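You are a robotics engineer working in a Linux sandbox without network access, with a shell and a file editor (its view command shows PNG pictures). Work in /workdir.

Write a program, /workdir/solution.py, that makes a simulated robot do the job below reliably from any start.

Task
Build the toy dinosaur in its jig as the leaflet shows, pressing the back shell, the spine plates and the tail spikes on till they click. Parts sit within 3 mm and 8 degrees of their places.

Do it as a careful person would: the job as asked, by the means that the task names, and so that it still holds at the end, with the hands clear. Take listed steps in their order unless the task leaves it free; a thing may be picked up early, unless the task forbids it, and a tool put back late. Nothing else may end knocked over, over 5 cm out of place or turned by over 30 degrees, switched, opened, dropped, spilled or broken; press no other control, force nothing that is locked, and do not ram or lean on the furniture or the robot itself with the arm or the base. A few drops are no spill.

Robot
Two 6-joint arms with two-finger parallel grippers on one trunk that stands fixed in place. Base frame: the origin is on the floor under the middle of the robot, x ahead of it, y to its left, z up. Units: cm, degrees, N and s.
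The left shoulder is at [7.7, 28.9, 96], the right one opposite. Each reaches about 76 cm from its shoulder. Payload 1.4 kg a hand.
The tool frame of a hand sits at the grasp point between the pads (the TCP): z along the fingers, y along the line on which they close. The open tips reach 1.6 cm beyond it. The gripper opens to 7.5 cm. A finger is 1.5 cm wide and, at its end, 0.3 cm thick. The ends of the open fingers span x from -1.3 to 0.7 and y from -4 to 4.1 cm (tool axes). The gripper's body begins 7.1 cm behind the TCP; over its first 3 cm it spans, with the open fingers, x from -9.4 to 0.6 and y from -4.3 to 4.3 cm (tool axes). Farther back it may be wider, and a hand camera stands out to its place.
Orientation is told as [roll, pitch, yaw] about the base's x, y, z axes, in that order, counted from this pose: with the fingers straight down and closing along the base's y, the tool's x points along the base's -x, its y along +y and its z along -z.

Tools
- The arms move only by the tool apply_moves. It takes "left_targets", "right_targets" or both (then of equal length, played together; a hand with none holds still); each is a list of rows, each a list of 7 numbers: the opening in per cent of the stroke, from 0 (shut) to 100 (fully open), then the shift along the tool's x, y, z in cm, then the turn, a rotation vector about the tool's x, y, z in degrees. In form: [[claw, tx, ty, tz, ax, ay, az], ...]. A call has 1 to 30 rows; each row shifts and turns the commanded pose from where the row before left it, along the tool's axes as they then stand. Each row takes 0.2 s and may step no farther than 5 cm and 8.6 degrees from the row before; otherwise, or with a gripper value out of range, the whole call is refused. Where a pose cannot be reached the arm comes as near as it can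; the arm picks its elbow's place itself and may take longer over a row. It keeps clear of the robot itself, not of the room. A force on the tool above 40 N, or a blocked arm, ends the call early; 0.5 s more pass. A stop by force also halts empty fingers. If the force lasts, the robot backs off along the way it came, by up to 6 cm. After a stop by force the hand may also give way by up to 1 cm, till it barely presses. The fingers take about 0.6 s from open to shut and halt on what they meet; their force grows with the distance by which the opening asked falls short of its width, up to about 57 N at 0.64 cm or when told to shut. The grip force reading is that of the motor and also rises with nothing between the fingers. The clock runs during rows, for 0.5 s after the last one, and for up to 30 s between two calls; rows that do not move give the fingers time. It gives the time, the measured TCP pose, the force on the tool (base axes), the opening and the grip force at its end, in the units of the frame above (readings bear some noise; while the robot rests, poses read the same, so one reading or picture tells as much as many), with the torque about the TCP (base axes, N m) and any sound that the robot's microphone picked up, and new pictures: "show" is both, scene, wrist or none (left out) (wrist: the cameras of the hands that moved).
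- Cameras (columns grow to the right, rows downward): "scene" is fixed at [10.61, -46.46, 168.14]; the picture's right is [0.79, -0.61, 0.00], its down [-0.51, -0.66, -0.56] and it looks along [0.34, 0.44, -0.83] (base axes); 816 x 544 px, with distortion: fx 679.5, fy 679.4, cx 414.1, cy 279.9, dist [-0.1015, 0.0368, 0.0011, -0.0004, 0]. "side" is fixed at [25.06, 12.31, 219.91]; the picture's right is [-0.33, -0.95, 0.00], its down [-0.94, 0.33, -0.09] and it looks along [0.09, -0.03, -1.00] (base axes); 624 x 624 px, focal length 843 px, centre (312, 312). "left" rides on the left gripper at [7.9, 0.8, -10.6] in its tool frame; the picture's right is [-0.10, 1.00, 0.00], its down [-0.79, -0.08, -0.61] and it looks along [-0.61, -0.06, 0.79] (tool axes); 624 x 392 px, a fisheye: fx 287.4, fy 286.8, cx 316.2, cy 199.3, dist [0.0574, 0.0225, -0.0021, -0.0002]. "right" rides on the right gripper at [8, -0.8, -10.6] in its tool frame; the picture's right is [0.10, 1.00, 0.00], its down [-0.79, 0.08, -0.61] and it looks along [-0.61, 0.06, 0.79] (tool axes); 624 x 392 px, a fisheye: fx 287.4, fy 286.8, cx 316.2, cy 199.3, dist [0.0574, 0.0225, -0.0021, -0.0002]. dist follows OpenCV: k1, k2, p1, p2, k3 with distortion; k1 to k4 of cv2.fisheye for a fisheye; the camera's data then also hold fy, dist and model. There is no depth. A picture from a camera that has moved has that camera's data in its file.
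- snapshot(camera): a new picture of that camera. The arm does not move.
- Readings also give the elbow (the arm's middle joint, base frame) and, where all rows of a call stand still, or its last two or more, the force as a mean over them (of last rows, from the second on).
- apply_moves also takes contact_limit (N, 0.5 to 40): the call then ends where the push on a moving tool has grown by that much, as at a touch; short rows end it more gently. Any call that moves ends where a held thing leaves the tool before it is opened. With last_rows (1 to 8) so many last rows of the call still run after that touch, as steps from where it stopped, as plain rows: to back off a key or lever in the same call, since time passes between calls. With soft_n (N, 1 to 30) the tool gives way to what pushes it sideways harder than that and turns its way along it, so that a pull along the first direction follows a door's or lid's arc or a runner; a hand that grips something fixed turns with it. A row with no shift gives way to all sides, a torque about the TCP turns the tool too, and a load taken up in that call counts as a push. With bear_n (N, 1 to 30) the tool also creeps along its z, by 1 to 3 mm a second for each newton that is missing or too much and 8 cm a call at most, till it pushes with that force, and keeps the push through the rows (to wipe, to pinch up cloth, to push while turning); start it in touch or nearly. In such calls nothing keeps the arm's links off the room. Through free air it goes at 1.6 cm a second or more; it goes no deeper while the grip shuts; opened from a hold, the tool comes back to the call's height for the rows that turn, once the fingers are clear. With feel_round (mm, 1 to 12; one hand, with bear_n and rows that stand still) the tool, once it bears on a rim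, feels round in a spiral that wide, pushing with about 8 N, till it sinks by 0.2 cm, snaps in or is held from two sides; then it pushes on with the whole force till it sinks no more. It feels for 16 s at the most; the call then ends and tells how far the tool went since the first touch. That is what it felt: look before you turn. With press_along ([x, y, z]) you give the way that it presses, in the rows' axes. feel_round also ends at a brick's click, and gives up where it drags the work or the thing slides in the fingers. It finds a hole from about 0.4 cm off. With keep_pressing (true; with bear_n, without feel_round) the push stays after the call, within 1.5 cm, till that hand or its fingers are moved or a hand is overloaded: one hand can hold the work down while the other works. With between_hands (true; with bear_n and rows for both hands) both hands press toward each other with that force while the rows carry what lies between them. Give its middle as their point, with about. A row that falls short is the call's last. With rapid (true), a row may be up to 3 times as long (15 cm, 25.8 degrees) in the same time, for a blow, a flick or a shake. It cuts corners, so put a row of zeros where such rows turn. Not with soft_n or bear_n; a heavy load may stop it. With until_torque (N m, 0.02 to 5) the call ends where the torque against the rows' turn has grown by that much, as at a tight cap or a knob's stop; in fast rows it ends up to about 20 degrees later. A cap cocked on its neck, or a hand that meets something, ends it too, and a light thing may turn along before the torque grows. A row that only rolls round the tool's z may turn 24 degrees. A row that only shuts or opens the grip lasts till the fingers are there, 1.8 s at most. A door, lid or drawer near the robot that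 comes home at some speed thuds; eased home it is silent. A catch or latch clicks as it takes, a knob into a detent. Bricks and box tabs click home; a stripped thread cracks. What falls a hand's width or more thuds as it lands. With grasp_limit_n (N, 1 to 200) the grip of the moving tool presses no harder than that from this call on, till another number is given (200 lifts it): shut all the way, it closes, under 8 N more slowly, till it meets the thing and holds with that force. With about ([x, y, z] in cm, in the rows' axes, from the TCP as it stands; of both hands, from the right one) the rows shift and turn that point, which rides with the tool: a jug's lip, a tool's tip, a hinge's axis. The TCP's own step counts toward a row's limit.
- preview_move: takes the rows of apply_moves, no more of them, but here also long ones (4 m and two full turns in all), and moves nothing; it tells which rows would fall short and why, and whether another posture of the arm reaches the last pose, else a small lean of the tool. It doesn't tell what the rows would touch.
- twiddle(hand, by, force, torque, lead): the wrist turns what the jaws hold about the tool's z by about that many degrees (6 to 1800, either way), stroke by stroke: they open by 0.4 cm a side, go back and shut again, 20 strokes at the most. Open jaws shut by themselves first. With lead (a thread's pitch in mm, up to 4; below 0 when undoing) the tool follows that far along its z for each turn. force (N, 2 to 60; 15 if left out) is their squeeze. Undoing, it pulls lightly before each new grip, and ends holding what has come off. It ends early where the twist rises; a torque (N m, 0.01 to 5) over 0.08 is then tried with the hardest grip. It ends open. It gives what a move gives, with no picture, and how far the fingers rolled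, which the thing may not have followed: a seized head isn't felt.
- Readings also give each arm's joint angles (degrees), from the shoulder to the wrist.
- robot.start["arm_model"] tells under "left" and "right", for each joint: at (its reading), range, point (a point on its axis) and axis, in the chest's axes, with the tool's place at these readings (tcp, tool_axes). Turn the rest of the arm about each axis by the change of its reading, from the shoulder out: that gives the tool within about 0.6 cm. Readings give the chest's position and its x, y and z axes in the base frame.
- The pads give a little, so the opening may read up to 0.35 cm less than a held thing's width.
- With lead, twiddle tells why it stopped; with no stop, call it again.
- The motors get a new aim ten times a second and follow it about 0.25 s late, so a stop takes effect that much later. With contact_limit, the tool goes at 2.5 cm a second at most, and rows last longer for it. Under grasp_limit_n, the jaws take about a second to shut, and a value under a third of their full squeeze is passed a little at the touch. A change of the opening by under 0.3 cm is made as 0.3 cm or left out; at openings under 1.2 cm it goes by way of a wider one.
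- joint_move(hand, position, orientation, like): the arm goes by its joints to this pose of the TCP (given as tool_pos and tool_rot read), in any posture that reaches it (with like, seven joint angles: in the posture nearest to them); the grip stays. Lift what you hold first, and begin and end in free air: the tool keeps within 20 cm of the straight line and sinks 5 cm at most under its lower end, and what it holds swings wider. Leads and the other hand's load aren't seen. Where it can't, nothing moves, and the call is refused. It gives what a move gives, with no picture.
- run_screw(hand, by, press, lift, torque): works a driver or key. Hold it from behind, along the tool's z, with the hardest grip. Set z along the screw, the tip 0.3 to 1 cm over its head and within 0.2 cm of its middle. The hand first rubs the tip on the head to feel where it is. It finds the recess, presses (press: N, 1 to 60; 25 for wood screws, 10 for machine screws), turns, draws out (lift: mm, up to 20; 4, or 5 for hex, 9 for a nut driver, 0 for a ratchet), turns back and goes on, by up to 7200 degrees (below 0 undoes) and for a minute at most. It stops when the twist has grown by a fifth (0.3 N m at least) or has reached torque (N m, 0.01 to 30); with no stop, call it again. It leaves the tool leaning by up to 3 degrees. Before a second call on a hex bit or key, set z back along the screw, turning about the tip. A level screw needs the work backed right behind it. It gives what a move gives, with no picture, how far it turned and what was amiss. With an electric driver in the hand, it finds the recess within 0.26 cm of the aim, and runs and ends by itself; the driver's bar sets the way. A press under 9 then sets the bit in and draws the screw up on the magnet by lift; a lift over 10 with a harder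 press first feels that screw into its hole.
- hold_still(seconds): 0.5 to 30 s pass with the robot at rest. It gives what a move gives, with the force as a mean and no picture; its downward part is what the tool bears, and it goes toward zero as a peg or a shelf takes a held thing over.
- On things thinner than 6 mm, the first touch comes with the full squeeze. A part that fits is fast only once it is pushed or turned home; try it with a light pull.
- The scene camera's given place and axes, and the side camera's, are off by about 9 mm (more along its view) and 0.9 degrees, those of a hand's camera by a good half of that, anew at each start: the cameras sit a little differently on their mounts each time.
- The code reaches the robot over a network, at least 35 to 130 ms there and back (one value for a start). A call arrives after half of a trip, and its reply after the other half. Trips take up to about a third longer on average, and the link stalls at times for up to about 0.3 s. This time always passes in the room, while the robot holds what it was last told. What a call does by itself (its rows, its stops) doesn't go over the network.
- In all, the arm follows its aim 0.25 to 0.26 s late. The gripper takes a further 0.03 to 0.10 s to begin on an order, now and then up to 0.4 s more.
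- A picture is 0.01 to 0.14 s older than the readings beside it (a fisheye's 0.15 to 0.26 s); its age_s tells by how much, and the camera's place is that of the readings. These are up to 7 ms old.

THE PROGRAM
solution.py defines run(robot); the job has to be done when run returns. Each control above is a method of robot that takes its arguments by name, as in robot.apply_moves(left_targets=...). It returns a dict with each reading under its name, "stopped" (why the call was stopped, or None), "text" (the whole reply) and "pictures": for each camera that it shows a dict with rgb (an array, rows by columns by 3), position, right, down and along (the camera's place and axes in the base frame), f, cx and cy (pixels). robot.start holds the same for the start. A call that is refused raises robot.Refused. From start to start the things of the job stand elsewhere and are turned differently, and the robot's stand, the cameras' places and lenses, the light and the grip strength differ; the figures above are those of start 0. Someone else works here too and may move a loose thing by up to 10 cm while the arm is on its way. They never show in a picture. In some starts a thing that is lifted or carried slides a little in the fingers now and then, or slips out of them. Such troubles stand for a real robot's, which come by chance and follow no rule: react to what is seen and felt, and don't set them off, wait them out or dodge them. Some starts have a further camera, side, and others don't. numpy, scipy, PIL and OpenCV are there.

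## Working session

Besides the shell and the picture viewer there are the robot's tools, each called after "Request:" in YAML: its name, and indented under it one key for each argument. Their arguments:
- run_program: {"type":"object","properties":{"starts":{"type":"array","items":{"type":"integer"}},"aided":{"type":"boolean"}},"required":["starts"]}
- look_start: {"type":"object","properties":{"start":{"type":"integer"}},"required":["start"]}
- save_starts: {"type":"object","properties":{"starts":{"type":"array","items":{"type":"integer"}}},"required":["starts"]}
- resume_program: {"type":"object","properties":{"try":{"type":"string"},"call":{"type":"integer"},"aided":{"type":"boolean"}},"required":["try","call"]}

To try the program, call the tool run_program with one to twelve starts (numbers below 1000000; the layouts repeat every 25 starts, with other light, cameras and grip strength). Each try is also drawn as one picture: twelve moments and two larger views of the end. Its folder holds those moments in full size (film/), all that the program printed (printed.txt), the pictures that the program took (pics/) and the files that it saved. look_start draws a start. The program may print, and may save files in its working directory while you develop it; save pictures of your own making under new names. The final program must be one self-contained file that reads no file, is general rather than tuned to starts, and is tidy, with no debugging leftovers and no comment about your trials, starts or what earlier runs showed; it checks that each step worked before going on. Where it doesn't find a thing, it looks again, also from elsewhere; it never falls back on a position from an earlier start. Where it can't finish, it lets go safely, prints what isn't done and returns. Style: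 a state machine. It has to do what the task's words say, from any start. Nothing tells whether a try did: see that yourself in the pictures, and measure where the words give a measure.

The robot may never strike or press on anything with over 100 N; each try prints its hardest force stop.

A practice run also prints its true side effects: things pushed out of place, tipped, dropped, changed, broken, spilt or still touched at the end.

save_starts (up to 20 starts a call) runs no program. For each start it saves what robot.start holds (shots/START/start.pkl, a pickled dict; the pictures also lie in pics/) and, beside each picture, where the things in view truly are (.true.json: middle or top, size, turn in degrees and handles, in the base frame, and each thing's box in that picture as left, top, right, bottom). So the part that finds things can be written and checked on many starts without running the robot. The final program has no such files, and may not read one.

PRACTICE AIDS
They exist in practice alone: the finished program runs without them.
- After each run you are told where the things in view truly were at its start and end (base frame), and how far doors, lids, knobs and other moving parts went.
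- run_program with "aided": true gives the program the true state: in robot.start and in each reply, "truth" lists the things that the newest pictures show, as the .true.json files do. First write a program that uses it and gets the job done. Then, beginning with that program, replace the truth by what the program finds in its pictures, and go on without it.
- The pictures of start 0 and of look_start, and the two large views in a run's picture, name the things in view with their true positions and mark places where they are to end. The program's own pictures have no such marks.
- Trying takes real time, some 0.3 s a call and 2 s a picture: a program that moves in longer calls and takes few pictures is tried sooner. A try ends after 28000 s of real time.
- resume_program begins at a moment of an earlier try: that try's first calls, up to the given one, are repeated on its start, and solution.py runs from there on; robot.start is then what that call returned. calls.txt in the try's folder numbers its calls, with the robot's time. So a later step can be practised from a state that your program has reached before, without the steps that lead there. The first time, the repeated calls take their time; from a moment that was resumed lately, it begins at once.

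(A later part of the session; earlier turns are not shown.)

```bash
cd /workdir && cat src/g_scene.py
```

```text
# ---------------------------------------------------------------- the scene

def neutral_balance(rgb):
    """The colour cast of a picture, judged by its nearly grey parts."""
    rgb = rgb[::3, ::3].reshape(-1, 3).astype(float)
    colours, cast = chroma(rgb[(rgb.mean(1) > 90) & (rgb.mean(1) < 235)]), np.zeros(2)
    for radius in (0.2, 0.12, 0.07, 0.05):
        near = np.linalg.norm(colours - cast, axis=1) < radius
        if near.sum() > 50:
            cast = np.median(colours[near], 0)
    return cast


def rough_jig_position(pictures, bench):
    """Where the jig's origin lies in the base frame, roughly, by the colours of mat and jig."""
    cell, height = 0.5, 72.8
    ground = flat(np.mgrid[0:90:cell, -95:95:cell].reshape(2, -1).T, height)
    patch = flat(np.mgrid[-22:22:cell, -54:46:cell].reshape(2, -1).T, 0)
    painted = first_hit(bench, 500 * Z, unit(patch - 500 * Z))[1].reshape(88, 200)
    score = 0
    for picture in pictures:
        view = View(picture, camera_pose(picture), neutral_balance(picture["rgb"]))
        pixels = view.project(ground).reshape(180, 380, 2)
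        colours = view.sample(pixels)
        seen = view.contains(pixels) & (colours.mean(2) > 70)
        for paint, weight in ((MAT, 1), (BLUE, 3)):
            match = ((paint_match(colours, paint) - 0.3) * seen).astype(np.float32)
            score += weight * cv2.matchTemplate(match, (painted == paint) - np.float32(0.3), cv2.TM_CCORR)
    x, y = np.unravel_index(np.argmax(score), score.shape)
    return np.array([x * cell + 22, y * cell - 95 + 54, height])


def leaflet_pose(views):
    """The pose that puts the leaflet's dark picture, seen from above, where the views show it."""
    def on_page(*rows):
        spots = np.vstack([np.linspace(*row) for row in rows])
        return np.c_[0.5 * spots[:, 1], -spots[:, 0], 0.866 * spots[:, 1]]

    dark = on_page(((1.5, 2.8), (18.7, 2.8), 8), ((1.5, 7.5), (18.7, 7.5), 8), ((-16.8, 5.9), (-4.5, 2.6), 5),
                   ((1.4, 4), (1.4, 6.5), 3), ((18.8, 4), (18.8, 6.5), 3))
    light = on_page(((1.5, 1.8), (18.7, 1.8), 8), ((1.5, 8.5), (18.7, 8.5), 8), ((-16.8, 4.4), (-6, 1.8), 5),
                    ((0.4, 4), (0.4, 6.5), 3), ((19.8, 4), (19.8, 6.5), 3))
    shades = [np.where(v.open_pixels, np.log(v.image.mean(2) + 10), np.nan).astype(np.float32) for v in views]
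    best = np.array([22.0, 0, 0])
    for span in ((9, 14, 12), (1, 1.2, 2)):
        tries = best + np.array(list(itertools.product(*map(np.linspace, -np.array(span), span, (25, 31, 11)))))
        frames = np.array([pose((x, y, TABLE_Z), rotation(Z * yaw)) for x, y, yaw in tries])
        score = 0
        for view, shade in zip(views, shades):
            a, b = (cv2.remap(shade, view.project(carry(frames, points)).astype(np.float32), None,
                              cv2.INTER_NEAREST, borderValue=np.nan) for points in (light, dark))
            score += np.nansum(np.clip(a - b, -0.5, 0.5), axis=1)
        best = tries[np.argmax(score)]
    return frames[np.argmax(score)] if score.max() > 12 else None


class Scene:
    """What is known of the table and the things on it."""

    def __init__(self):
        self.bench = make_bench()
        self.leaflet = Body(make_leaflet((4.5, 6, 0)), pose((20, -2, TABLE_Z)), "leaflet")
        self.fixtures = [self.leaflet, WALL, TRAY]
        self.parts, self.last_seen = [], []
        self.steps = make_steps()
        self.sites = [*itertools.chain(*self.steps), *make_rack_slots()]

    def bodies(self, *without):
        return [*self.bench, *self.fixtures, *(part for part in self.parts if part not in without)]

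    def missing(self):
        return [kind for kind, count in COUNTS.items() if sum(part.name == kind for part in self.parts) < count]

    def overlaps(self, part):
        skin = carry(part.pose, part.shape.skin)
        return any(other.shape.clearance(carry(inverse(other.pose), skin), 0).min() < -0.35
                   for other in self.bodies(part) if other is not self.bench[1])

    def ground(self, points):
        """The height of the table or the bench under each point."""
        eye = 2000 * Z
        rays = unit(np.atleast_2d(points) - eye)
        return np.maximum(eye[2] + rays[:, 2] * first_hit(self.bench, eye, rays)[0], TABLE_Z).round(1)

    def resting(self, part, downs=None):
        """The nearest poses in which a part lies flat, one for each level under it."""
        down = max((part.pose[:3, :3] @ unit(d) for d in downs or RESTS[part.name]), key=lambda d: -d[2])
        frame = twisted(part.pose, np.r_[0, 0, 0, turn_onto(down, -Z)], part.centre)
        skin, bottom = carry(frame, part.shape.skin), carry(frame, part.shape.corners)[:, 2].min()
        return [shifted(frame, Z * (h - bottom)) for h in np.unique(self.ground(skin[skin[:, 2] < bottom + 0.5]))]

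    def nearest_rest(self, part, downs=None):
        return min(self.resting(part, downs), key=lambda frame: length(twist_between(frame, part.pose, part.pivot)[:3]))

    def seems_flat(self, part):
        """Whether a loose part is near a flat pose; it has to be nearer where it might lean on a step."""
        rest = self.nearest_rest(part)
        skin, twist = carry(rest, part.shape.skin), twist_between(part.pose, rest, part.pivot)
        steps = np.ptp(self.ground(skin[skin[:, 2] < skin[:, 2].min() + 1.2])) > 0
        return abs(twist[2]) < 0.3 and length(twist[3:]) < (3.5 if steps else 9)

    def measure(self, part, views, reaches=(8, 4), most=150):
        """Fits a loose part to the views. Returns how well they bear that out."""
        pairs, bodies, rests = [(v, part) for v in views if v.faces(part)], self.bodies(), self.resting(part)
        part.prior = (blend(rests[0], rests[-1], 0.5), stiffness([1, 1, 0.5 if len(rests) > 1 else 0.2], [5, 5, 15]))
        outlines = fit(pairs, [part], bodies, reaches, most)
        part.lies_flat = self.seems_flat(part)
        if part.lies_flat:
            part.prior = (self.nearest_rest(part), stiffness([1, 1, 0.015], [0.4, 0.4, 15]))
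            outlines = fit(pairs, [part], bodies, (5, 3), most)
        return support(outlines)

    def locate(self, view, bodies):
        """Fits the view to the bench. Returns how well the picture bears that out."""
        pairs, start = [(view, body) for body in self.bench], view.pose
        spread = np.sqrt(np.diag(np.linalg.inv(view.prior[1])))
        if spread.max() < 0.5:
            quality = support(fit(pairs, [view], bodies, (8, 4)))
            if quality > 0.45:
                return quality
        view.pose = start
        pan_onto(view, self.bench, bodies, 50)
        return support(fit(pairs, [view], bodies, (20, 10, 5, 4)))

    def expectation(self, part, view):
        """The prior of a part's pose. Its height and tilt follow from what it rests on; a low view can't tell its range."""
        if part.site is not None:
            seat = part.site.pose
            drift = twist_between(seat, part.pose, part.pivot) * [1, 1, 0, 0, 0, 1]
            return twisted(seat, drift, carry(seat, part.pivot)), stiffness([0.12, 0.12, 0.03], 1.5)
        if part.lies_flat:
            sight = unit(part.centre - view.eye)
            spread = [0.4 * sight[2] ** 2 + 0.01, 0.4, 0.015]
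            return self.nearest_rest(part), stiffness(spread, [0.4, 0.4, 5], rotation(Z * heading(sight)))
        return part.pose, stiffness([0.3, 0.3, 0.08], 3)

    def track(self, part, view, bodies):
        """Fits a known part to a view. A loose spike may have rolled, or tipped onto its cone."""
        starts, fits = [part.pose], []
        part.lies_flat = part.site is None and (part.lies_flat or self.seems_flat(part))
        if part.name == "spike" and part.lies_flat:
            rests = [self.nearest_rest(part, [down]) for down in RESTS[part.name]]
            starts += [rest @ pose(Y * roll) for rest in rests for roll in (0, -0.6, 0.6)]
        for part.pose in starts:
            part.prior = self.expectation(part, view)
            fits.append((support(fit([(view, part)], [part], bodies, (10, 5))), part.pose, part.prior))
        part.quality, part.pose, part.prior = max(fits, key=lambda found: found[0] + 0.08 * (found is fits[0]))

    def look(self, arm, *parts):
        """Takes a picture, and corrects by it the poses of the hand and of these parts."""
        view, bodies = arm.view(), self.bodies() + gripper(arm.partner.pose, arm.partner.width)
        view.quality = self.locate(view, bodies)
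        before = [part.pose for part in parts]
        for part in parts:
            self.track(part, view, bodies)
        seen = [part for part in parts if part.quality > (0.6 if part.fixed else 0.4)]
        if seen:
            outlines = fit([(view, body) for body in self.bench + seen], [view, *seen], bodies, (4, 3))
            view.quality = support(outlines)
        for part, frame in zip(parts, before):
            part.pose = part.pose if part in seen else frame
        prior = arm.pose  # dev
        if view.quality > 0.45:
            arm.calibration.learn(view.pose @ inverse(arm.mount), view.covariance)
        view.pose = arm.pose @ arm.mount
        belief(self, arm)  # dev
        note(' look#%d %.2f' % (pictures(), view.quality), show(twist_between(prior, arm.pose)), *('| %s %.2f %s' % (p.name, p.quality, show(twist_between(f, p.pose, p.pivot))) for p, f in zip(parts, before)))  # dev
        return view

    def forget(self, part):
        self.last_seen.append(part.centre * [1, 1, 0])
        part.move_to(part.pose)
        self.parts.remove(part)

    def is_gone(self, view, part):
        """Whether a view plainly shows that a part is not where it was."""
        pixels = np.argwhere(cv2.erode(view.covered_by([part]), np.ones((3, 3))) & view.open_pixels)[:, ::-1]
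        if len(pixels) < 60 or unit(view.eye - part.centre)[2] < 0.35:
            return False
        pixels = pixels[::len(pixels) // 200 + 1]
        free = first_hit([part, *self.bodies(part)], view.eye, view.rays(pixels))[2] == 0
        return free.mean() > 0.7 and paint_match(view.sample(pixels[None, free])[0], part.paint).mean() < 0.2

    def review(self, view, *without):
        """Forgets the loose parts that have been moved. Returns whether there were any."""
        gone = [part for part in self.parts
                if part not in without and not part.fixed and view.faces(part, 35) and self.is_gone(view, part)]
        for part in gone:
            note('GONE', part.name, part.centre)  # dev
            self.forget(part)
        return bool(gone)

    def balance_colours(self, arm, view):
        """Sets a camera's colour balance by the mat in one of its pictures."""
        points = flat(np.mgrid[-16:15:1.5, -46:38:1.5].reshape(2, -1).T)
        pixels = view.project(points)
        seen = view.contains(pixels) & (first_hit(self.bench + view.blockers, view.eye, unit(points - view.eye))[1] == MAT)
        arm.balance = arm.balance + np.median(chroma(view.sample(pixels[None, seen])[0]), 0) - MAT_CHROMA
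```

```bash
cd /workdir && cat src/j_skills.py
```

```text
# ---------------------------------------------------------------- skills

# Where the tries at a site begin, ahead and across of where it is seen.
FEELERS = np.array([(-0.08, 0), (-0.28, 0), (-0.12, 0), (-0.15, 0.16), (-0.15, -0.16), (-0.4, 0), (0.1, 0)])
LIGHT_PUSH = 2.5
PRESSES = np.array([7, 13, 17, 20, 23, 26, 29, 32])
STALL = 0.35  # how far the command may run on without a tool that is not held up


class Mishap(Exception):
    """Something did not go as planned."""


class Stuck(Mishap):
    """A part can't be placed the way it is held."""


class Hand:
    """The things that one arm does with parts, each checked by eye or by feel."""

    def __init__(self, arm, scene):
        self.arm, self.scene = arm, scene
        self.grip_width = self.glimpse = None
        self.lead = np.zeros(3)
        self.trace = []  # dev

    def check(self, arrived):
        arm, part = self.arm, self.arm.held
        if part is not None and arm.width < min(0.5 * self.grip_width, self.grip_width - 0.15):
            arm.held = None
            self.scene.forget(part)
            raise Mishap(f"the {part.name} slipped out")
        if not arrived:
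            raise Mishap(arm.reply["stopped"] or "the arm found no way")

    def travel(self, angles):
        self.check(travel(self.arm, angles, self.scene))

    def approach(self, goal):
        angles, miss = self.arm.calibration.solve(goal)
        if miss > 0.1 or room_from_robot(self.arm, angles[None])[0] < 0:
            raise Stuck("the place is out of reach")
        self.travel(angles)

    def slide(self, goal, stride=1.2):
        """Goes straight to a pose in short steps, each of which corrects the last."""
        start, self.lead = self.arm.pose, np.zeros(3)
        count = int(length(twist_between(start, goal)[:3]) / stride) + 1
        for k in range(count):
            self.check(self.arm.step(blend(start, goal, (k + 1) / count)))

    def settle(self, goal, across, upward=0.15, point=(0, 0, 0), tries=6):
        """Steps to the goal till a point of the tool lies this near to where it should."""
        for _ in range(tries):
            miss = twist_between(self.arm.pose, goal, point)
            if length(miss[:2]) < across and abs(miss[2]) < upward and length(miss[3:]) < 1:
                return
            self.check(self.arm.step(goal))

    def creep(self, shift, fix, point):
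        """Takes a small step down, and notes how far the command has run on without the tool."""
        arm, before = self.arm, self.arm.pose
        self.check(arm.creep(np.r_[shift, 0, 0, 0], fix, point))
        moved = twist_between(before, arm.pose, point)[:3]
        self.lead += shift + fix[:3] - moved * [1, 1, 2]
        self.lead[2] = min(self.lead[2], 0)
        if self.lead[2] == 0:
            arm.sag = arm.command - arm.angles - arm.drag * JOINT_FRICTION

    def lower(self, goal, across, point=np.zeros(3), way=Z):
        """Creeps down till a point of the tool is level with its goal. Returns whether nothing stopped it."""
        for _ in range(25):
            miss = twist_between(self.arm.pose, goal, point)
            height = -miss[:3] @ way
            self.trace.append('%.0f,%.0f,%.0f' % tuple(-100 * miss[:3]))  # dev
            if height < 0.04:
                return True
            if -self.lead[2] > STALL * (1.3 if height < 0.35 else 3) or length(self.lead[:2]) > 1.1:
                break
            fix = np.r_[miss[:3] + height * way, 0, 0, miss[5]]
            drop = 0.03 if height < 0.3 and length(fix[:3]) > across else np.clip(0.5 * height, 0.07, 0.5)
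            self.creep(-drop * way, 0.6 * fix, point)
        return False

    def touch_down(self, point, depth):
        """Creeps straight down till the tool rests on something, or has sunk this far."""
        start = self.arm.pose
        while -self.lead[2] < STALL and -twist_between(start, self.arm.pose, point)[2] < depth:
            self.creep(-0.12 * Z, np.zeros(6), point)

    def bear_down(self, force, point, depth=1.0):
        """Follows a light push down till the tool sinks no more, or has sunk this far."""
        start = self.arm.pose
        for _ in range(5):
            before = self.arm.pose
            self.check(self.arm.push(force, point))
            if twist_between(before, self.arm.pose, point)[2] > -0.06 or -twist_between(start, self.arm.pose, point)[2] > depth:
                return

    def rubbing_axes(self, point):
        """The level directions in which the wrist can drag a point of the tool: forward only, and to both sides."""
        across = unit(self.arm.pose[:3, 1] * [1, 1, 0])
        ahead = np.cross(across, Z)
        return np.array([ahead * np.copysign(1, self.arm.jacobian(point)[2] @ self.arm.swinging(ahead, point)), across])

    def feel(self, point):
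        """Rubs a point of the tool forward in a zigzag over a rim, till it drops."""
        arm, start, axes = self.arm, self.arm.pose, self.rubbing_axes(point)
        moved, lag = np.zeros(3), 0.12
        for k in range(1, 9):
            goal = np.array([0.055 * k, 0.11 * (-1) ** k]) @ axes
            way = unit((goal - moved) * [1, 1, 0])
            self.check(arm.push(LIGHT_PUSH, point, arm.swinging(goal - moved + lag * way, point)))
            moved = twist_between(start, arm.pose, point)[:3]
            self.trace.append('f%.0f,%.0f,%.0f(%.0f)' % (*(100 * axes @ moved), 100 * moved[2], 100 * lag))  # dev
            if moved[2] < -0.22:
                break
            lag = np.clip(lag + 0.6 * (goal - moved) @ way, 0, 0.6)

    def rise(self, height):
        self.slide(shifted(self.arm.pose, way_up(self.arm.pose) * height), 1.5)

    def look(self, *parts):
        view = self.scene.look(self.arm, *parts)
        if view.quality < 0.25:
            raise Mishap("the camera can't make out where it is")
        return view

    def study(self, part, least_quality=0.4):
        view = self.look(part)
        if part.quality < least_quality and share_in_sight(part, view.eye, self.scene.bodies(part) + view.blockers) > 0.2:
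            self.scene.forget(part)
            Search(self.scene, [view]).run()
            raise Mishap(f"the {part.name} is not where it should be")
        return view

    def fit_load(self, views, grasp, spread, reaches):
        """The held part's pose in the tool's frame as the views show it, and how well they bear it out."""
        arm, tool = self.arm, self.arm.pose
        part = Part(arm.held.name, tool @ grasp)
        part.prior = (part.pose, stiffness([spread, 0.04, spread], [1, 15 * spread, 1], tool[:3, :3]))
        bodies = self.scene.bodies(arm.held) + gripper(tool, arm.width)
        quality = support(fit([(view, part) for view in views], [part], bodies, reaches, 200))
        return inverse(tool) @ part.pose, quality

    def load_has_slid(self, view):
        """Whether the hand's own camera sees the held part elsewhere than before. It can't tell just where."""
        glimpse, quality = self.fit_load([view], self.glimpse, 0.2, (12, 6, 3))
        slip = twist_between(self.glimpse, glimpse, self.arm.held.shape.centre)
        note('  held %.2f' % quality, show(slip), 'w', self.arm.width)  # dev
        return length(slip[:3]) > 0.1 or length(slip[3:]) > 4 or quality < 0.25

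    def examine_load(self):
        """Has the other hand look from the side at how the part sits in the fingers."""
        arm, other, centre = self.arm, self.arm.partner, self.arm.held.shape.centre
        if not any(travel(other, posture, self.scene) for posture in side_viewpoints(other, self.scene)[:12]):
            note('  NO SIDE VIEW')  # dev
            return
        views = [self.scene.look(other), self.scene.look(arm)]
        self.check(travel(other, parking(other, self.scene), self.scene))
        down = -way_up(arm.pose) @ arm.pose[:3, :3]
        starts = [twisted(arm.grasp, np.r_[drop * down, turn * Y], carry(arm.grasp, centre))
                  for drop in (0, 0.5) for turn in (0, -15, 15)]
        fits = [self.fit_load(views, start, 0.5, (12, 6, 3)) for start in starts]
        grasp = max(fits, key=lambda pair: pair[1] - 0.003 * length(twist_between(arm.grasp, pair[0])[3:]))[0]
        grasp, quality = self.fit_load(views, grasp, 0.5, (4, 3))
        slip = twist_between(arm.grasp, grasp, ENTRIES[arm.held.name].key)
        note('  EXAMINE', len(views), '%.2f' % quality, show(slip), np.round([q for _, q in fits], 2))  # dev
        slid = length(slip[:3]) > 0.12 or length(slip[3:]) > 4
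        if quality > 0.35:
            arm.grasp = blend(arm.grasp, grasp, 1 if slid else 0.4)
        self.glimpse = self.fit_load(views[-1:], arm.grasp, 0.2, (6, 3))[0]
        if quality > 0.35 and (length(slip[:3]) > 0.3 or length(slip[3:]) > 6):
            raise Mishap(f"the {arm.held.name} has slid in the fingers")

    @property
    def hold(self):
        """The grasp that the hand really has."""
        return Grasp(inverse(self.arm.grasp), self.grip_width + 0.1, rough=self.glimpse is None)

    def take(self, part, grasp):
        """Picks a part up."""
        def above(height):
            tool = part.pose @ grasp.frame
            return shifted(tool, way_up(tool) * height)

        arm, hover = self.arm, hover_height(part, part.pose, grasp, part.site)
        near = max(sunk_depth(part, part.pose, above(0)), 0.8) + 0.5
        arm.grip(grasp.opening)
        self.approach(above(hover))
        if self.scene.review(self.study(part), part):
            raise Mishap("something has been moved")
        self.slide(above(near), 2.0)
        self.settle(above(near), 0.2, 0.3)
        self.trace = []  # dev
        self.lower(above(0.5), 0.3, way=way_up(arm.pose))
        self.study(part, 0.2)
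        if not self.lower(above(0), 0.08, way=way_up(arm.pose)) and length(twist_between(above(0), arm.pose)[:3]) > 0.35:
            raise Mishap(f"the fingers don't get round the {part.name}")
        note('  lower', *self.trace)  # dev
        note('  at grasp', show(twist_between(above(0), arm.pose)))  # dev
        if self.lead[2] < -STALL / 2:
            self.relax()
        self.check(arm.grip(0, grasp_limit_n=12 if grasp.rough else 200))
        note('  width', arm.width, 'of', grasp.width, 'force', arm.reply[arm.side + '_grasp_force'])  # dev
        if not max(0.15, grasp.width - (2.0 if grasp.rough else 0.6)) < arm.width < grasp.width + 0.5:
            self.scene.forget(part)
            raise Mishap(f"the fingers missed the {part.name}")
        view = self.scene.look(arm, part)
        part.move_to(part.pose)
        arm.held, arm.grasp, self.grip_width = part, inverse(arm.pose) @ part.pose, arm.width
        self.glimpse = None if grasp.rough else self.fit_load([view], arm.grasp, 0.2, (6, 3))[0]
        note('  grasp', show(twist_between(inverse(grasp.frame), arm.grasp, part.shape.centre)), '' if grasp.rough else 'glimpse ' + show(twist_between(arm.grasp, self.glimpse, part.shape.centre)))  # dev
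        self.rise(1.0)
        self.rise(hover - 1.0)

    def relax(self):
        """Stops pushing, and stays where it is."""
        self.check(self.arm.go([self.arm.angles], 0))

    def let_go(self, frame, site):
        arm, part, grasp = self.arm, self.arm.held, self.hold
        self.relax()
        arm.held = None
        part.move_to(frame if site is None else site.pose, site)
        arm.grip(grasp.opening)
        self.rise(0.6)
        self.rise(hover_height(part, frame, grasp, site) - 0.6)

    def set_down(self, frame):
        """Puts the held part on the mat."""
        def above(height):
            return shifted(frame, Z * height) @ inverse(arm.grasp)

        arm, part, rough = self.arm, self.arm.held, self.hold.rough
        self.approach(above(hover_height(part, frame, self.hold, None)))
        view = self.scene.look(arm)
        if self.scene.review(view, part):
            raise Mishap("something has been moved")
        if not rough and self.load_has_slid(view):
            self.examine_load()
        self.slide(above(1.0), 1.5)
        self.lower(above(0), 0.3)
        note('  down', show(twist_between(above(0), arm.pose)))  # dev
        self.let_go(frame, None)
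        part.lies_flat = True
        if rough or mismatch(part.name, frame, self.scene.nearest_rest(part))[1] > 5:
            self.scene.forget(part)
        else:
            self.study(part)

    def enter(self, site, twin, offset, doubtful):
        """One try at lowering the held part into a site. Returns whether it went in."""
        def above(height, aside=0.0):
            return shifted(site.pose @ pose((aside, 0, height)), shift) @ twin @ inverse(arm.grasp)

        def off_seat():
            return twist_between(site.pose @ twin, arm.pose @ arm.grasp, entry.key)

        arm, entry, shift = self.arm, ENTRIES[self.arm.held.name], np.zeros(3)
        hosts = [] if site.host is None else [site.host.part]
        self.approach(above(hover_height(arm.held, site.pose @ twin, self.hold, site), entry.aside))
        if self.load_has_slid(self.look(*hosts)) or doubtful:
            self.examine_load()
        key = carry(arm.grasp, entry.key)
        shift = offset @ self.rubbing_axes(key)
        self.slide(above(entry.gates[0] + 1.3, entry.aside), 1.5)
        self.settle(above(entry.gates[0] + 1.0), 0.15, 0.3, key)
        self.lower(above(entry.gates[0] + 0.4), 0.3, key)
        self.look(*hosts)
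        self.trace = []  # dev
        if all(self.lower(above(gate), 0.05, key) for gate in entry.gates):
            self.touch_down(key, 0.35)
        self.trace = self.trace[-2:] + ['>', show(off_seat()), '%.0f' % (100 * self.lead[2])]  # dev
        if off_seat()[2] > entry.gates[0] + 0.3:
            note('  enter', *self.trace, 'HIGH')  # dev
            return False
        self.bear_down(LIGHT_PUSH, key, off_seat()[2] + 0.35)
        self.trace.append('b%.0f' % (100 * off_seat()[2]))  # dev
        for _ in entry.gates:
            if off_seat()[2] > entry.inside - 0.05:
                self.feel(key)
                self.bear_down(LIGHT_PUSH, key, off_seat()[2] + 0.35)
        self.trace.append('b%.0f' % (100 * off_seat()[2]))  # dev
        if 0.15 < off_seat()[2] < entry.gates[-1] - 0.1:
            self.bear_down(2 * LIGHT_PUSH, key, off_seat()[2] + 0.35)
        note('  enter', *self.trace, show(off_seat()), arm.reply[arm.side + '_wrist_force'][2])  # dev
        self.relax()
        self.look()
        note('  seat', show(off_seat()), 'axes', self.rubbing_axes(key)[0].round(1))  # dev
        return -0.3 < off_seat()[2] < entry.inside and length(off_seat()[:2]) < 0.55

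    def insert(self, site, twin):
        """Lowers the held part into a site, presses it home if the grasp allows that, and lets go."""
        arm, part = self.arm, self.arm.held
        arm.sounds.clear()
        for count, offset in enumerate(FEELERS if part.name in ("spike", *PLATES) else (FEELERS - FEELERS[0]) * 0.7):
            if self.enter(site, twin, offset, count % 3 == (0 if part.name == "spike" else 2)):
                break
            self.relax()
            self.rise(1.5)
        else:
            raise Stuck(f"the {part.name} does not go in")
        home = site.kind == part.name
        if home and site.snaps:
            home = self.grip_width < 1.5 and self.press(carry(arm.grasp, ENTRIES[part.name].key))
        self.let_go(site.pose @ twin, site)
        site.done = home
        self.study(part)

    def press(self, point):
        """Presses down harder and harder till something snaps home, and eases off. Returns whether it holds."""
        arm, resting, start, before = self.arm, self.arm.command, self.arm.angles, self.arm.pose
        commands = resting + np.outer(PRESSES, arm.pushing(-Z, point))
        force = 0
        for force, command in zip(PRESSES[room_from_robot(arm, commands) > -0.3], commands):
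            if not arm.follow([command] * 2):
                force = 0
                break
            if arm.sounds[-1:] == ["snap"] or length(twist_between(before, arm.pose, point)[:3]) > 0.7 + 0.04 * force:
                break
        note('  press', force, show(twist_between(before, arm.pose, point)), arm.reply[arm.side + '_wrist_force'], arm.sounds)  # dev
        for share in (0.65, 0.35, 0.12, 0) if force else ():
            self.check(arm.follow([resting + arm.angles - start + arm.pushing(-Z * force * share, point)]))
        return arm.sounds[-1:] == ["snap"]

    def press_on(self, part, poke):
        """Presses a part home with the tips of the shut fingers."""
        def above(height):
            return shifted(part.pose @ poke.frame, Z * height)

        arm = self.arm
        arm.grip(0, grasp_limit_n=200)
        arm.sounds.clear()
        self.approach(above(HOVER))
        self.study(part)
        self.slide(above(1.2))
        point = carry(inverse(poke.frame), Z * part.shape.bounds[1, 2])
        self.lower(above(0.4), 0.1, point)
        self.touch_down(point, 0.8)
        self.bear_down(LIGHT_PUSH, point, 0.3)
        part.site.done = self.press(point)
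        self.relax()
        self.rise(HOVER)
        self.study(part)
```

```bash
cd /workdir && cat src/k_builder.py src/b2_leaflet.py
```

```text
# ---------------------------------------------------------------- the state machine

ROUND_ABOUT = [0 * X, -8 * X, 8 * Y, 8 * X, -8 * Y]
SURVEY_SPOTS = [(-8, 12), (14, 12), (14, 36), (-8, 36), (-8, -12), (14, -12), (14, -36), (-8, -36)]
FAR_SPOTS = [(24, 24), (24, -24), (0, 46), (0, -52), (22, 44), (22, -48)]
MOST_SETBACKS = 8


class Builder:
    """Each state is a method that does its share and returns the next state."""

    def __init__(self, robot):
        self.robot, self.scene = robot, Scene()
        jig = rough_jig_position([robot.start["pictures"][side] for side in ("left", "right")], self.scene.bench)
        self.arms = [Arm(robot, side, pose(-jig)) for side in ("left", "right")]
        self.arms[0].partner, self.arms[1].partner = self.arms[::-1]
        self.hands = {arm: Hand(arm, self.scene) for arm in self.arms}
        self.views, self.move, self.target = [], None, None
        self.mishap, self.setbacks, self.may_press = None, 0, True

    def run(self, state):
        while state is not None:
            checkpoint(self, state)  # dev
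            try:
                state = state()
            except (Mishap, self.robot.Refused) as mishap:
                note('MISHAP', mishap)  # dev
                self.mishap, self.setbacks = mishap, self.setbacks + 1
                state = self.recover if self.setbacks < MOST_SETBACKS + 5 else self.report

    def park(self, arm):
        posture = parking(arm, self.scene)
        if np.abs(arm.angles - posture).max() > 5:
            self.hands[arm].travel(posture)

    def look_at(self, point, distance):
        """A picture of a point, by the hand that gets the better one; or None."""
        options = [(cost + length(point - carry(arm.calibration.base, arm.chain.points[0])) / 10, k, angles)
                   for k, arm in enumerate(self.arms) for cost, angles in viewpoints(arm, point, distance, self.scene)[:1]]
        if not options:
            return None
        _, k, angles = min(options)
        arm = self.arms[k]
        self.park(arm.partner)
        arm.grip(STROKE)
        self.hands[arm].travel(angles)
        return self.scene.look(arm)

    def prepare(self):
        for arm in self.arms:
            arm.balance = neutral_balance(self.robot.start["pictures"][arm.side]["rgb"])
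            arm.resync()
            arm.calibrate_mount()
            arm.grip(STROKE)
            self.scene.balance_colours(arm, self.scene.look(arm))
            self.views.append(self.scene.look(arm))
        return self.survey

    def survey(self):
        for spot in SURVEY_SPOTS:
            self.views.append(self.look_at(np.r_[spot, 0], 29))
        self.views = [view for view in self.views if view is not None]
        frame = leaflet_pose(self.views)
        if frame is not None:
            self.scene.leaflet.pose, self.scene.leaflet.shape = frame, make_leaflet((0.6, 0.6, 0))
        Search(self.scene, self.views).run()
        self.views = []
        note('missing', self.scene.missing())  # dev
        return self.search

    def search(self):
        """Looks for what is missing: round where it was last seen, then everywhere."""
        spots, views = [spot + offset for spot in self.scene.last_seen for offset in ROUND_ABOUT], []
        for spot in spots + [np.r_[spot, 0] for spot in SURVEY_SPOTS + FAR_SPOTS]:
            if not self.scene.missing():
                break
            view = self.look_at(spot, 24)
            if view is not None:
                self.scene.review(view)
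                views.append(view)
                found = Search(self.scene, views[-4:]).run() if len(views) > 1 else []
                note('found', [(p.name, p.centre.round(1), round(p.score, 2)) for p in found], 'missing', self.scene.missing())  # dev
        self.scene.last_seen = []
        return self.choose

    def choose(self):
        """Picks the next site to fill, and plans how."""
        sites = next((todo for step in self.scene.steps if (todo := [site for site in step if not site.done])), None)
        if sites is None:
            return self.finish
        if self.target not in sites:
            self.target, self.setbacks = sites[0], 0
        if self.setbacks > MOST_SETBACKS:
            return self.finish
        if self.scene.last_seen:
            return self.search
        seated = self.target.part
        if seated is not None and seated.name == self.target.kind and self.may_press:
            return self.press_home
        parts = [part for part in self.scene.parts if part.name == self.target.kind and not part.fixed]
        if not parts:
            self.scene.last_seen.append(self.target.pose[:3, 3])
            raise Mishap(f"no {self.target.kind} is to be seen")
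        self.move = next_move(self.scene, self.arms, parts if seated is None else [seated], self.target)
        note('PLAN', self.target.name, self.move.arm.side, 'cost %.1f' % self.move.cost, 'from', self.move.part.centre.round(1), 'to', self.move.site and self.move.site.name, self.move.pose[:3, 3].round(1), 'rough' * self.move.grasp.rough, self.move.grasp.frame[:3].T.round(2).tolist()[1:])  # dev
        if not np.isfinite(self.move.cost):
            self.scene.forget(self.move.part)
            raise Mishap(f"no {self.target.kind} is within reach")
        self.setbacks += self.move.site is not self.target
        return self.fetch

    def fetch(self):
        move = self.move
        self.park(move.arm.partner)
        self.hands[move.arm].take(move.part, move.grasp)
        return self.deliver

    def deliver(self):
        move, self.may_press = self.move, True
        self.park(move.arm.partner)
        if move.site is None:
            self.hands[move.arm].set_down(move.pose)
        else:
            self.hands[move.arm].insert(move.site, move.pose)
        return self.choose

    def press_home(self):
        """Presses the part that sits loose in the target with the fingertips."""
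        part, self.may_press = self.target.part, False
        planner = Planner(self.scene, self.arms, part, pokes_of(part.name))
        move = planner.move(planner.costs(part.pose), None, part.pose)
        if np.isfinite(move.cost):
            self.park(move.arm.partner)
            self.hands[move.arm].press_on(part, move.grasp)
        if not self.target.done:
            raise Mishap(f"the {part.name} does not snap")
        return self.choose

    def recover(self):
        """Gets the hands clear after a mishap."""
        for arm, hand in self.hands.items():
            if arm.held is None and arm.opening == 0:
                arm.grip(max(arm.width + 1, 1.5))
            if arm.pose[2, 3] < 15:
                with contextlib.suppress(Mishap):
                    hand.relax()
                    hand.rise(3)
            with contextlib.suppress(self.robot.Refused):
                arm.resync()
        return self.replan if any(arm.held for arm in self.arms) else self.choose

    def replan(self):
        """Finds where the held part can go with the grasp that the hand has now."""
        arm = next(arm for arm in self.arms if arm.held is not None)
        hold, part = self.hands[arm].hold, arm.held
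        planner = Planner(self.scene, self.arms, part, [hold, *grasps_of(part.name)])
        start = np.full((2, len(planner.grasps)), np.inf)
        start[self.arms.index(arm), 0] = 0
        self.move = planner.plan(self.target, start, planner.ends(self.target), not isinstance(self.mishap, Stuck))
        if hold.rough or not np.isfinite(self.move.cost) or self.setbacks > MOST_SETBACKS:
            mover, start = planner.mover(start)
            self.move = mover.tumble(start)
        note('REPLAN', 'cost %.1f' % self.move.cost, 'to', self.move.site and self.move.site.name, self.move.pose[:3, 3].round(1))  # dev
        return self.deliver if np.isfinite(self.move.cost) else self.finish

    def finish(self):
        for arm in self.arms:
            self.park(arm)
        return self.report

    def report(self):
        todo = [site.name for step in self.scene.steps for site in step if not site.done]
        print("Not done: " + ", ".join(todo) if todo else "The dinosaur is built.")


def run(robot):
    builder = Builder(robot)
    builder.run(builder.prepare)


# ---------------------------------------------------------------- what the leaflet shows

# Per kind of part, how it goes home: the point of it that has to be steered, the height over its seat at which
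# it is clear of everything there, by how much it stands off along its own x below that, the heights at which
# it meets a rim, and the height under which it has surely gone in.
Entry = collections.namedtuple("Entry", "key clear aside gates inside")
ENTRIES = {"belly": Entry((0, 0, -2), 1.5, 0, (0.6,), 0.4),
           "leg": Entry((-0.3, 0, 4.35), 4.9, 0.6, (1.15,), 0.55),
           "head": Entry((-0.3, 0, 1.05), 1.7, 0.5, (1.4,), 0.6),
           "tail": Entry((-0.3, 0, 1.05), 1.7, 0.5, (1.4,), 0.6),
           "back": Entry((0, 0, -0.6), 2.0, 0, (0.95, 0.62), 0.42),
           "spike": Entry((0, 0, -0.63), 0.63, 0, (0.65,), 0.33),
           **{kind: Entry((0, 0, -0.7), 0.7, 0, (0.72,), 0.36) for kind in PLATES}}


class Site:
    """A place for a part: on the bench, or on the part that sits in another site."""

    def __init__(self, name, kind, host, position, yaw=0, snaps=False):
        self.name, self.kind, self.host, self.snaps = name, kind, host, snaps
        self.local = pose(position, rotation(Z * yaw))
        self.part, self.done = None, False

    @property
    def pose(self):
        if self.host is None:
            return self.local
        return (self.host.pose if self.host.part is None else self.host.part.pose) @ self.local

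    def takes(self, kind):
        """Whether a part of this kind can be put here now. Any plate stands in any slot."""
        fits = kind == self.kind or kind in PLATES and self.kind in (None, *PLATES)
        return fits and self.part is None and (self.host is None or self.host.done)


def make_steps():
    """The leaflet's steps, each a list of sites that may be filled in any order."""
    small, medium, large = PLATES
    belly = Site("belly shell", "belly", None, (0, 0, 5.87), 90)
    legs = [Site("leg", "leg", belly, (x, 2.75 * side, -4.87), 90 * side) for x in (3.2, -3.2) for side in (1, -1)]
    head = Site("head", "head", belly, (6.85, 0, -1.67))
    tail = Site("tail", "tail", belly, (-6.85, 0, -1.67), 180)
    back = Site("back shell", "back", belly, (0, 0, 0), snaps=True)
    ridge = [Site(kind + " on the back", kind, back, (x, 0, z), snaps=True)
             for (x, z), kind in zip(BACK_SLOTS, (small, medium, large, medium, small))]
    ends = [Site(f"{kind} on the {host.name}", kind, host, (x, 0, z), snaps=True)
            for (x, z), kind, host in zip([NECK_SLOT, *TAIL_SLOTS], (small, medium, small), (head, tail, tail))]
    spikes = [Site("tail spike", "spike", tail, hole, snaps=True) for hole in CLUB_HOLES]
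    return [[belly], legs, [head, tail], [back], ridge, ends, spikes]


def make_rack_slots():
    return [Site("rack", None, None, (x, -25.76 - 5 * k, 1.2), 90) for x in (5, 10.5) for k in range(4)]
```

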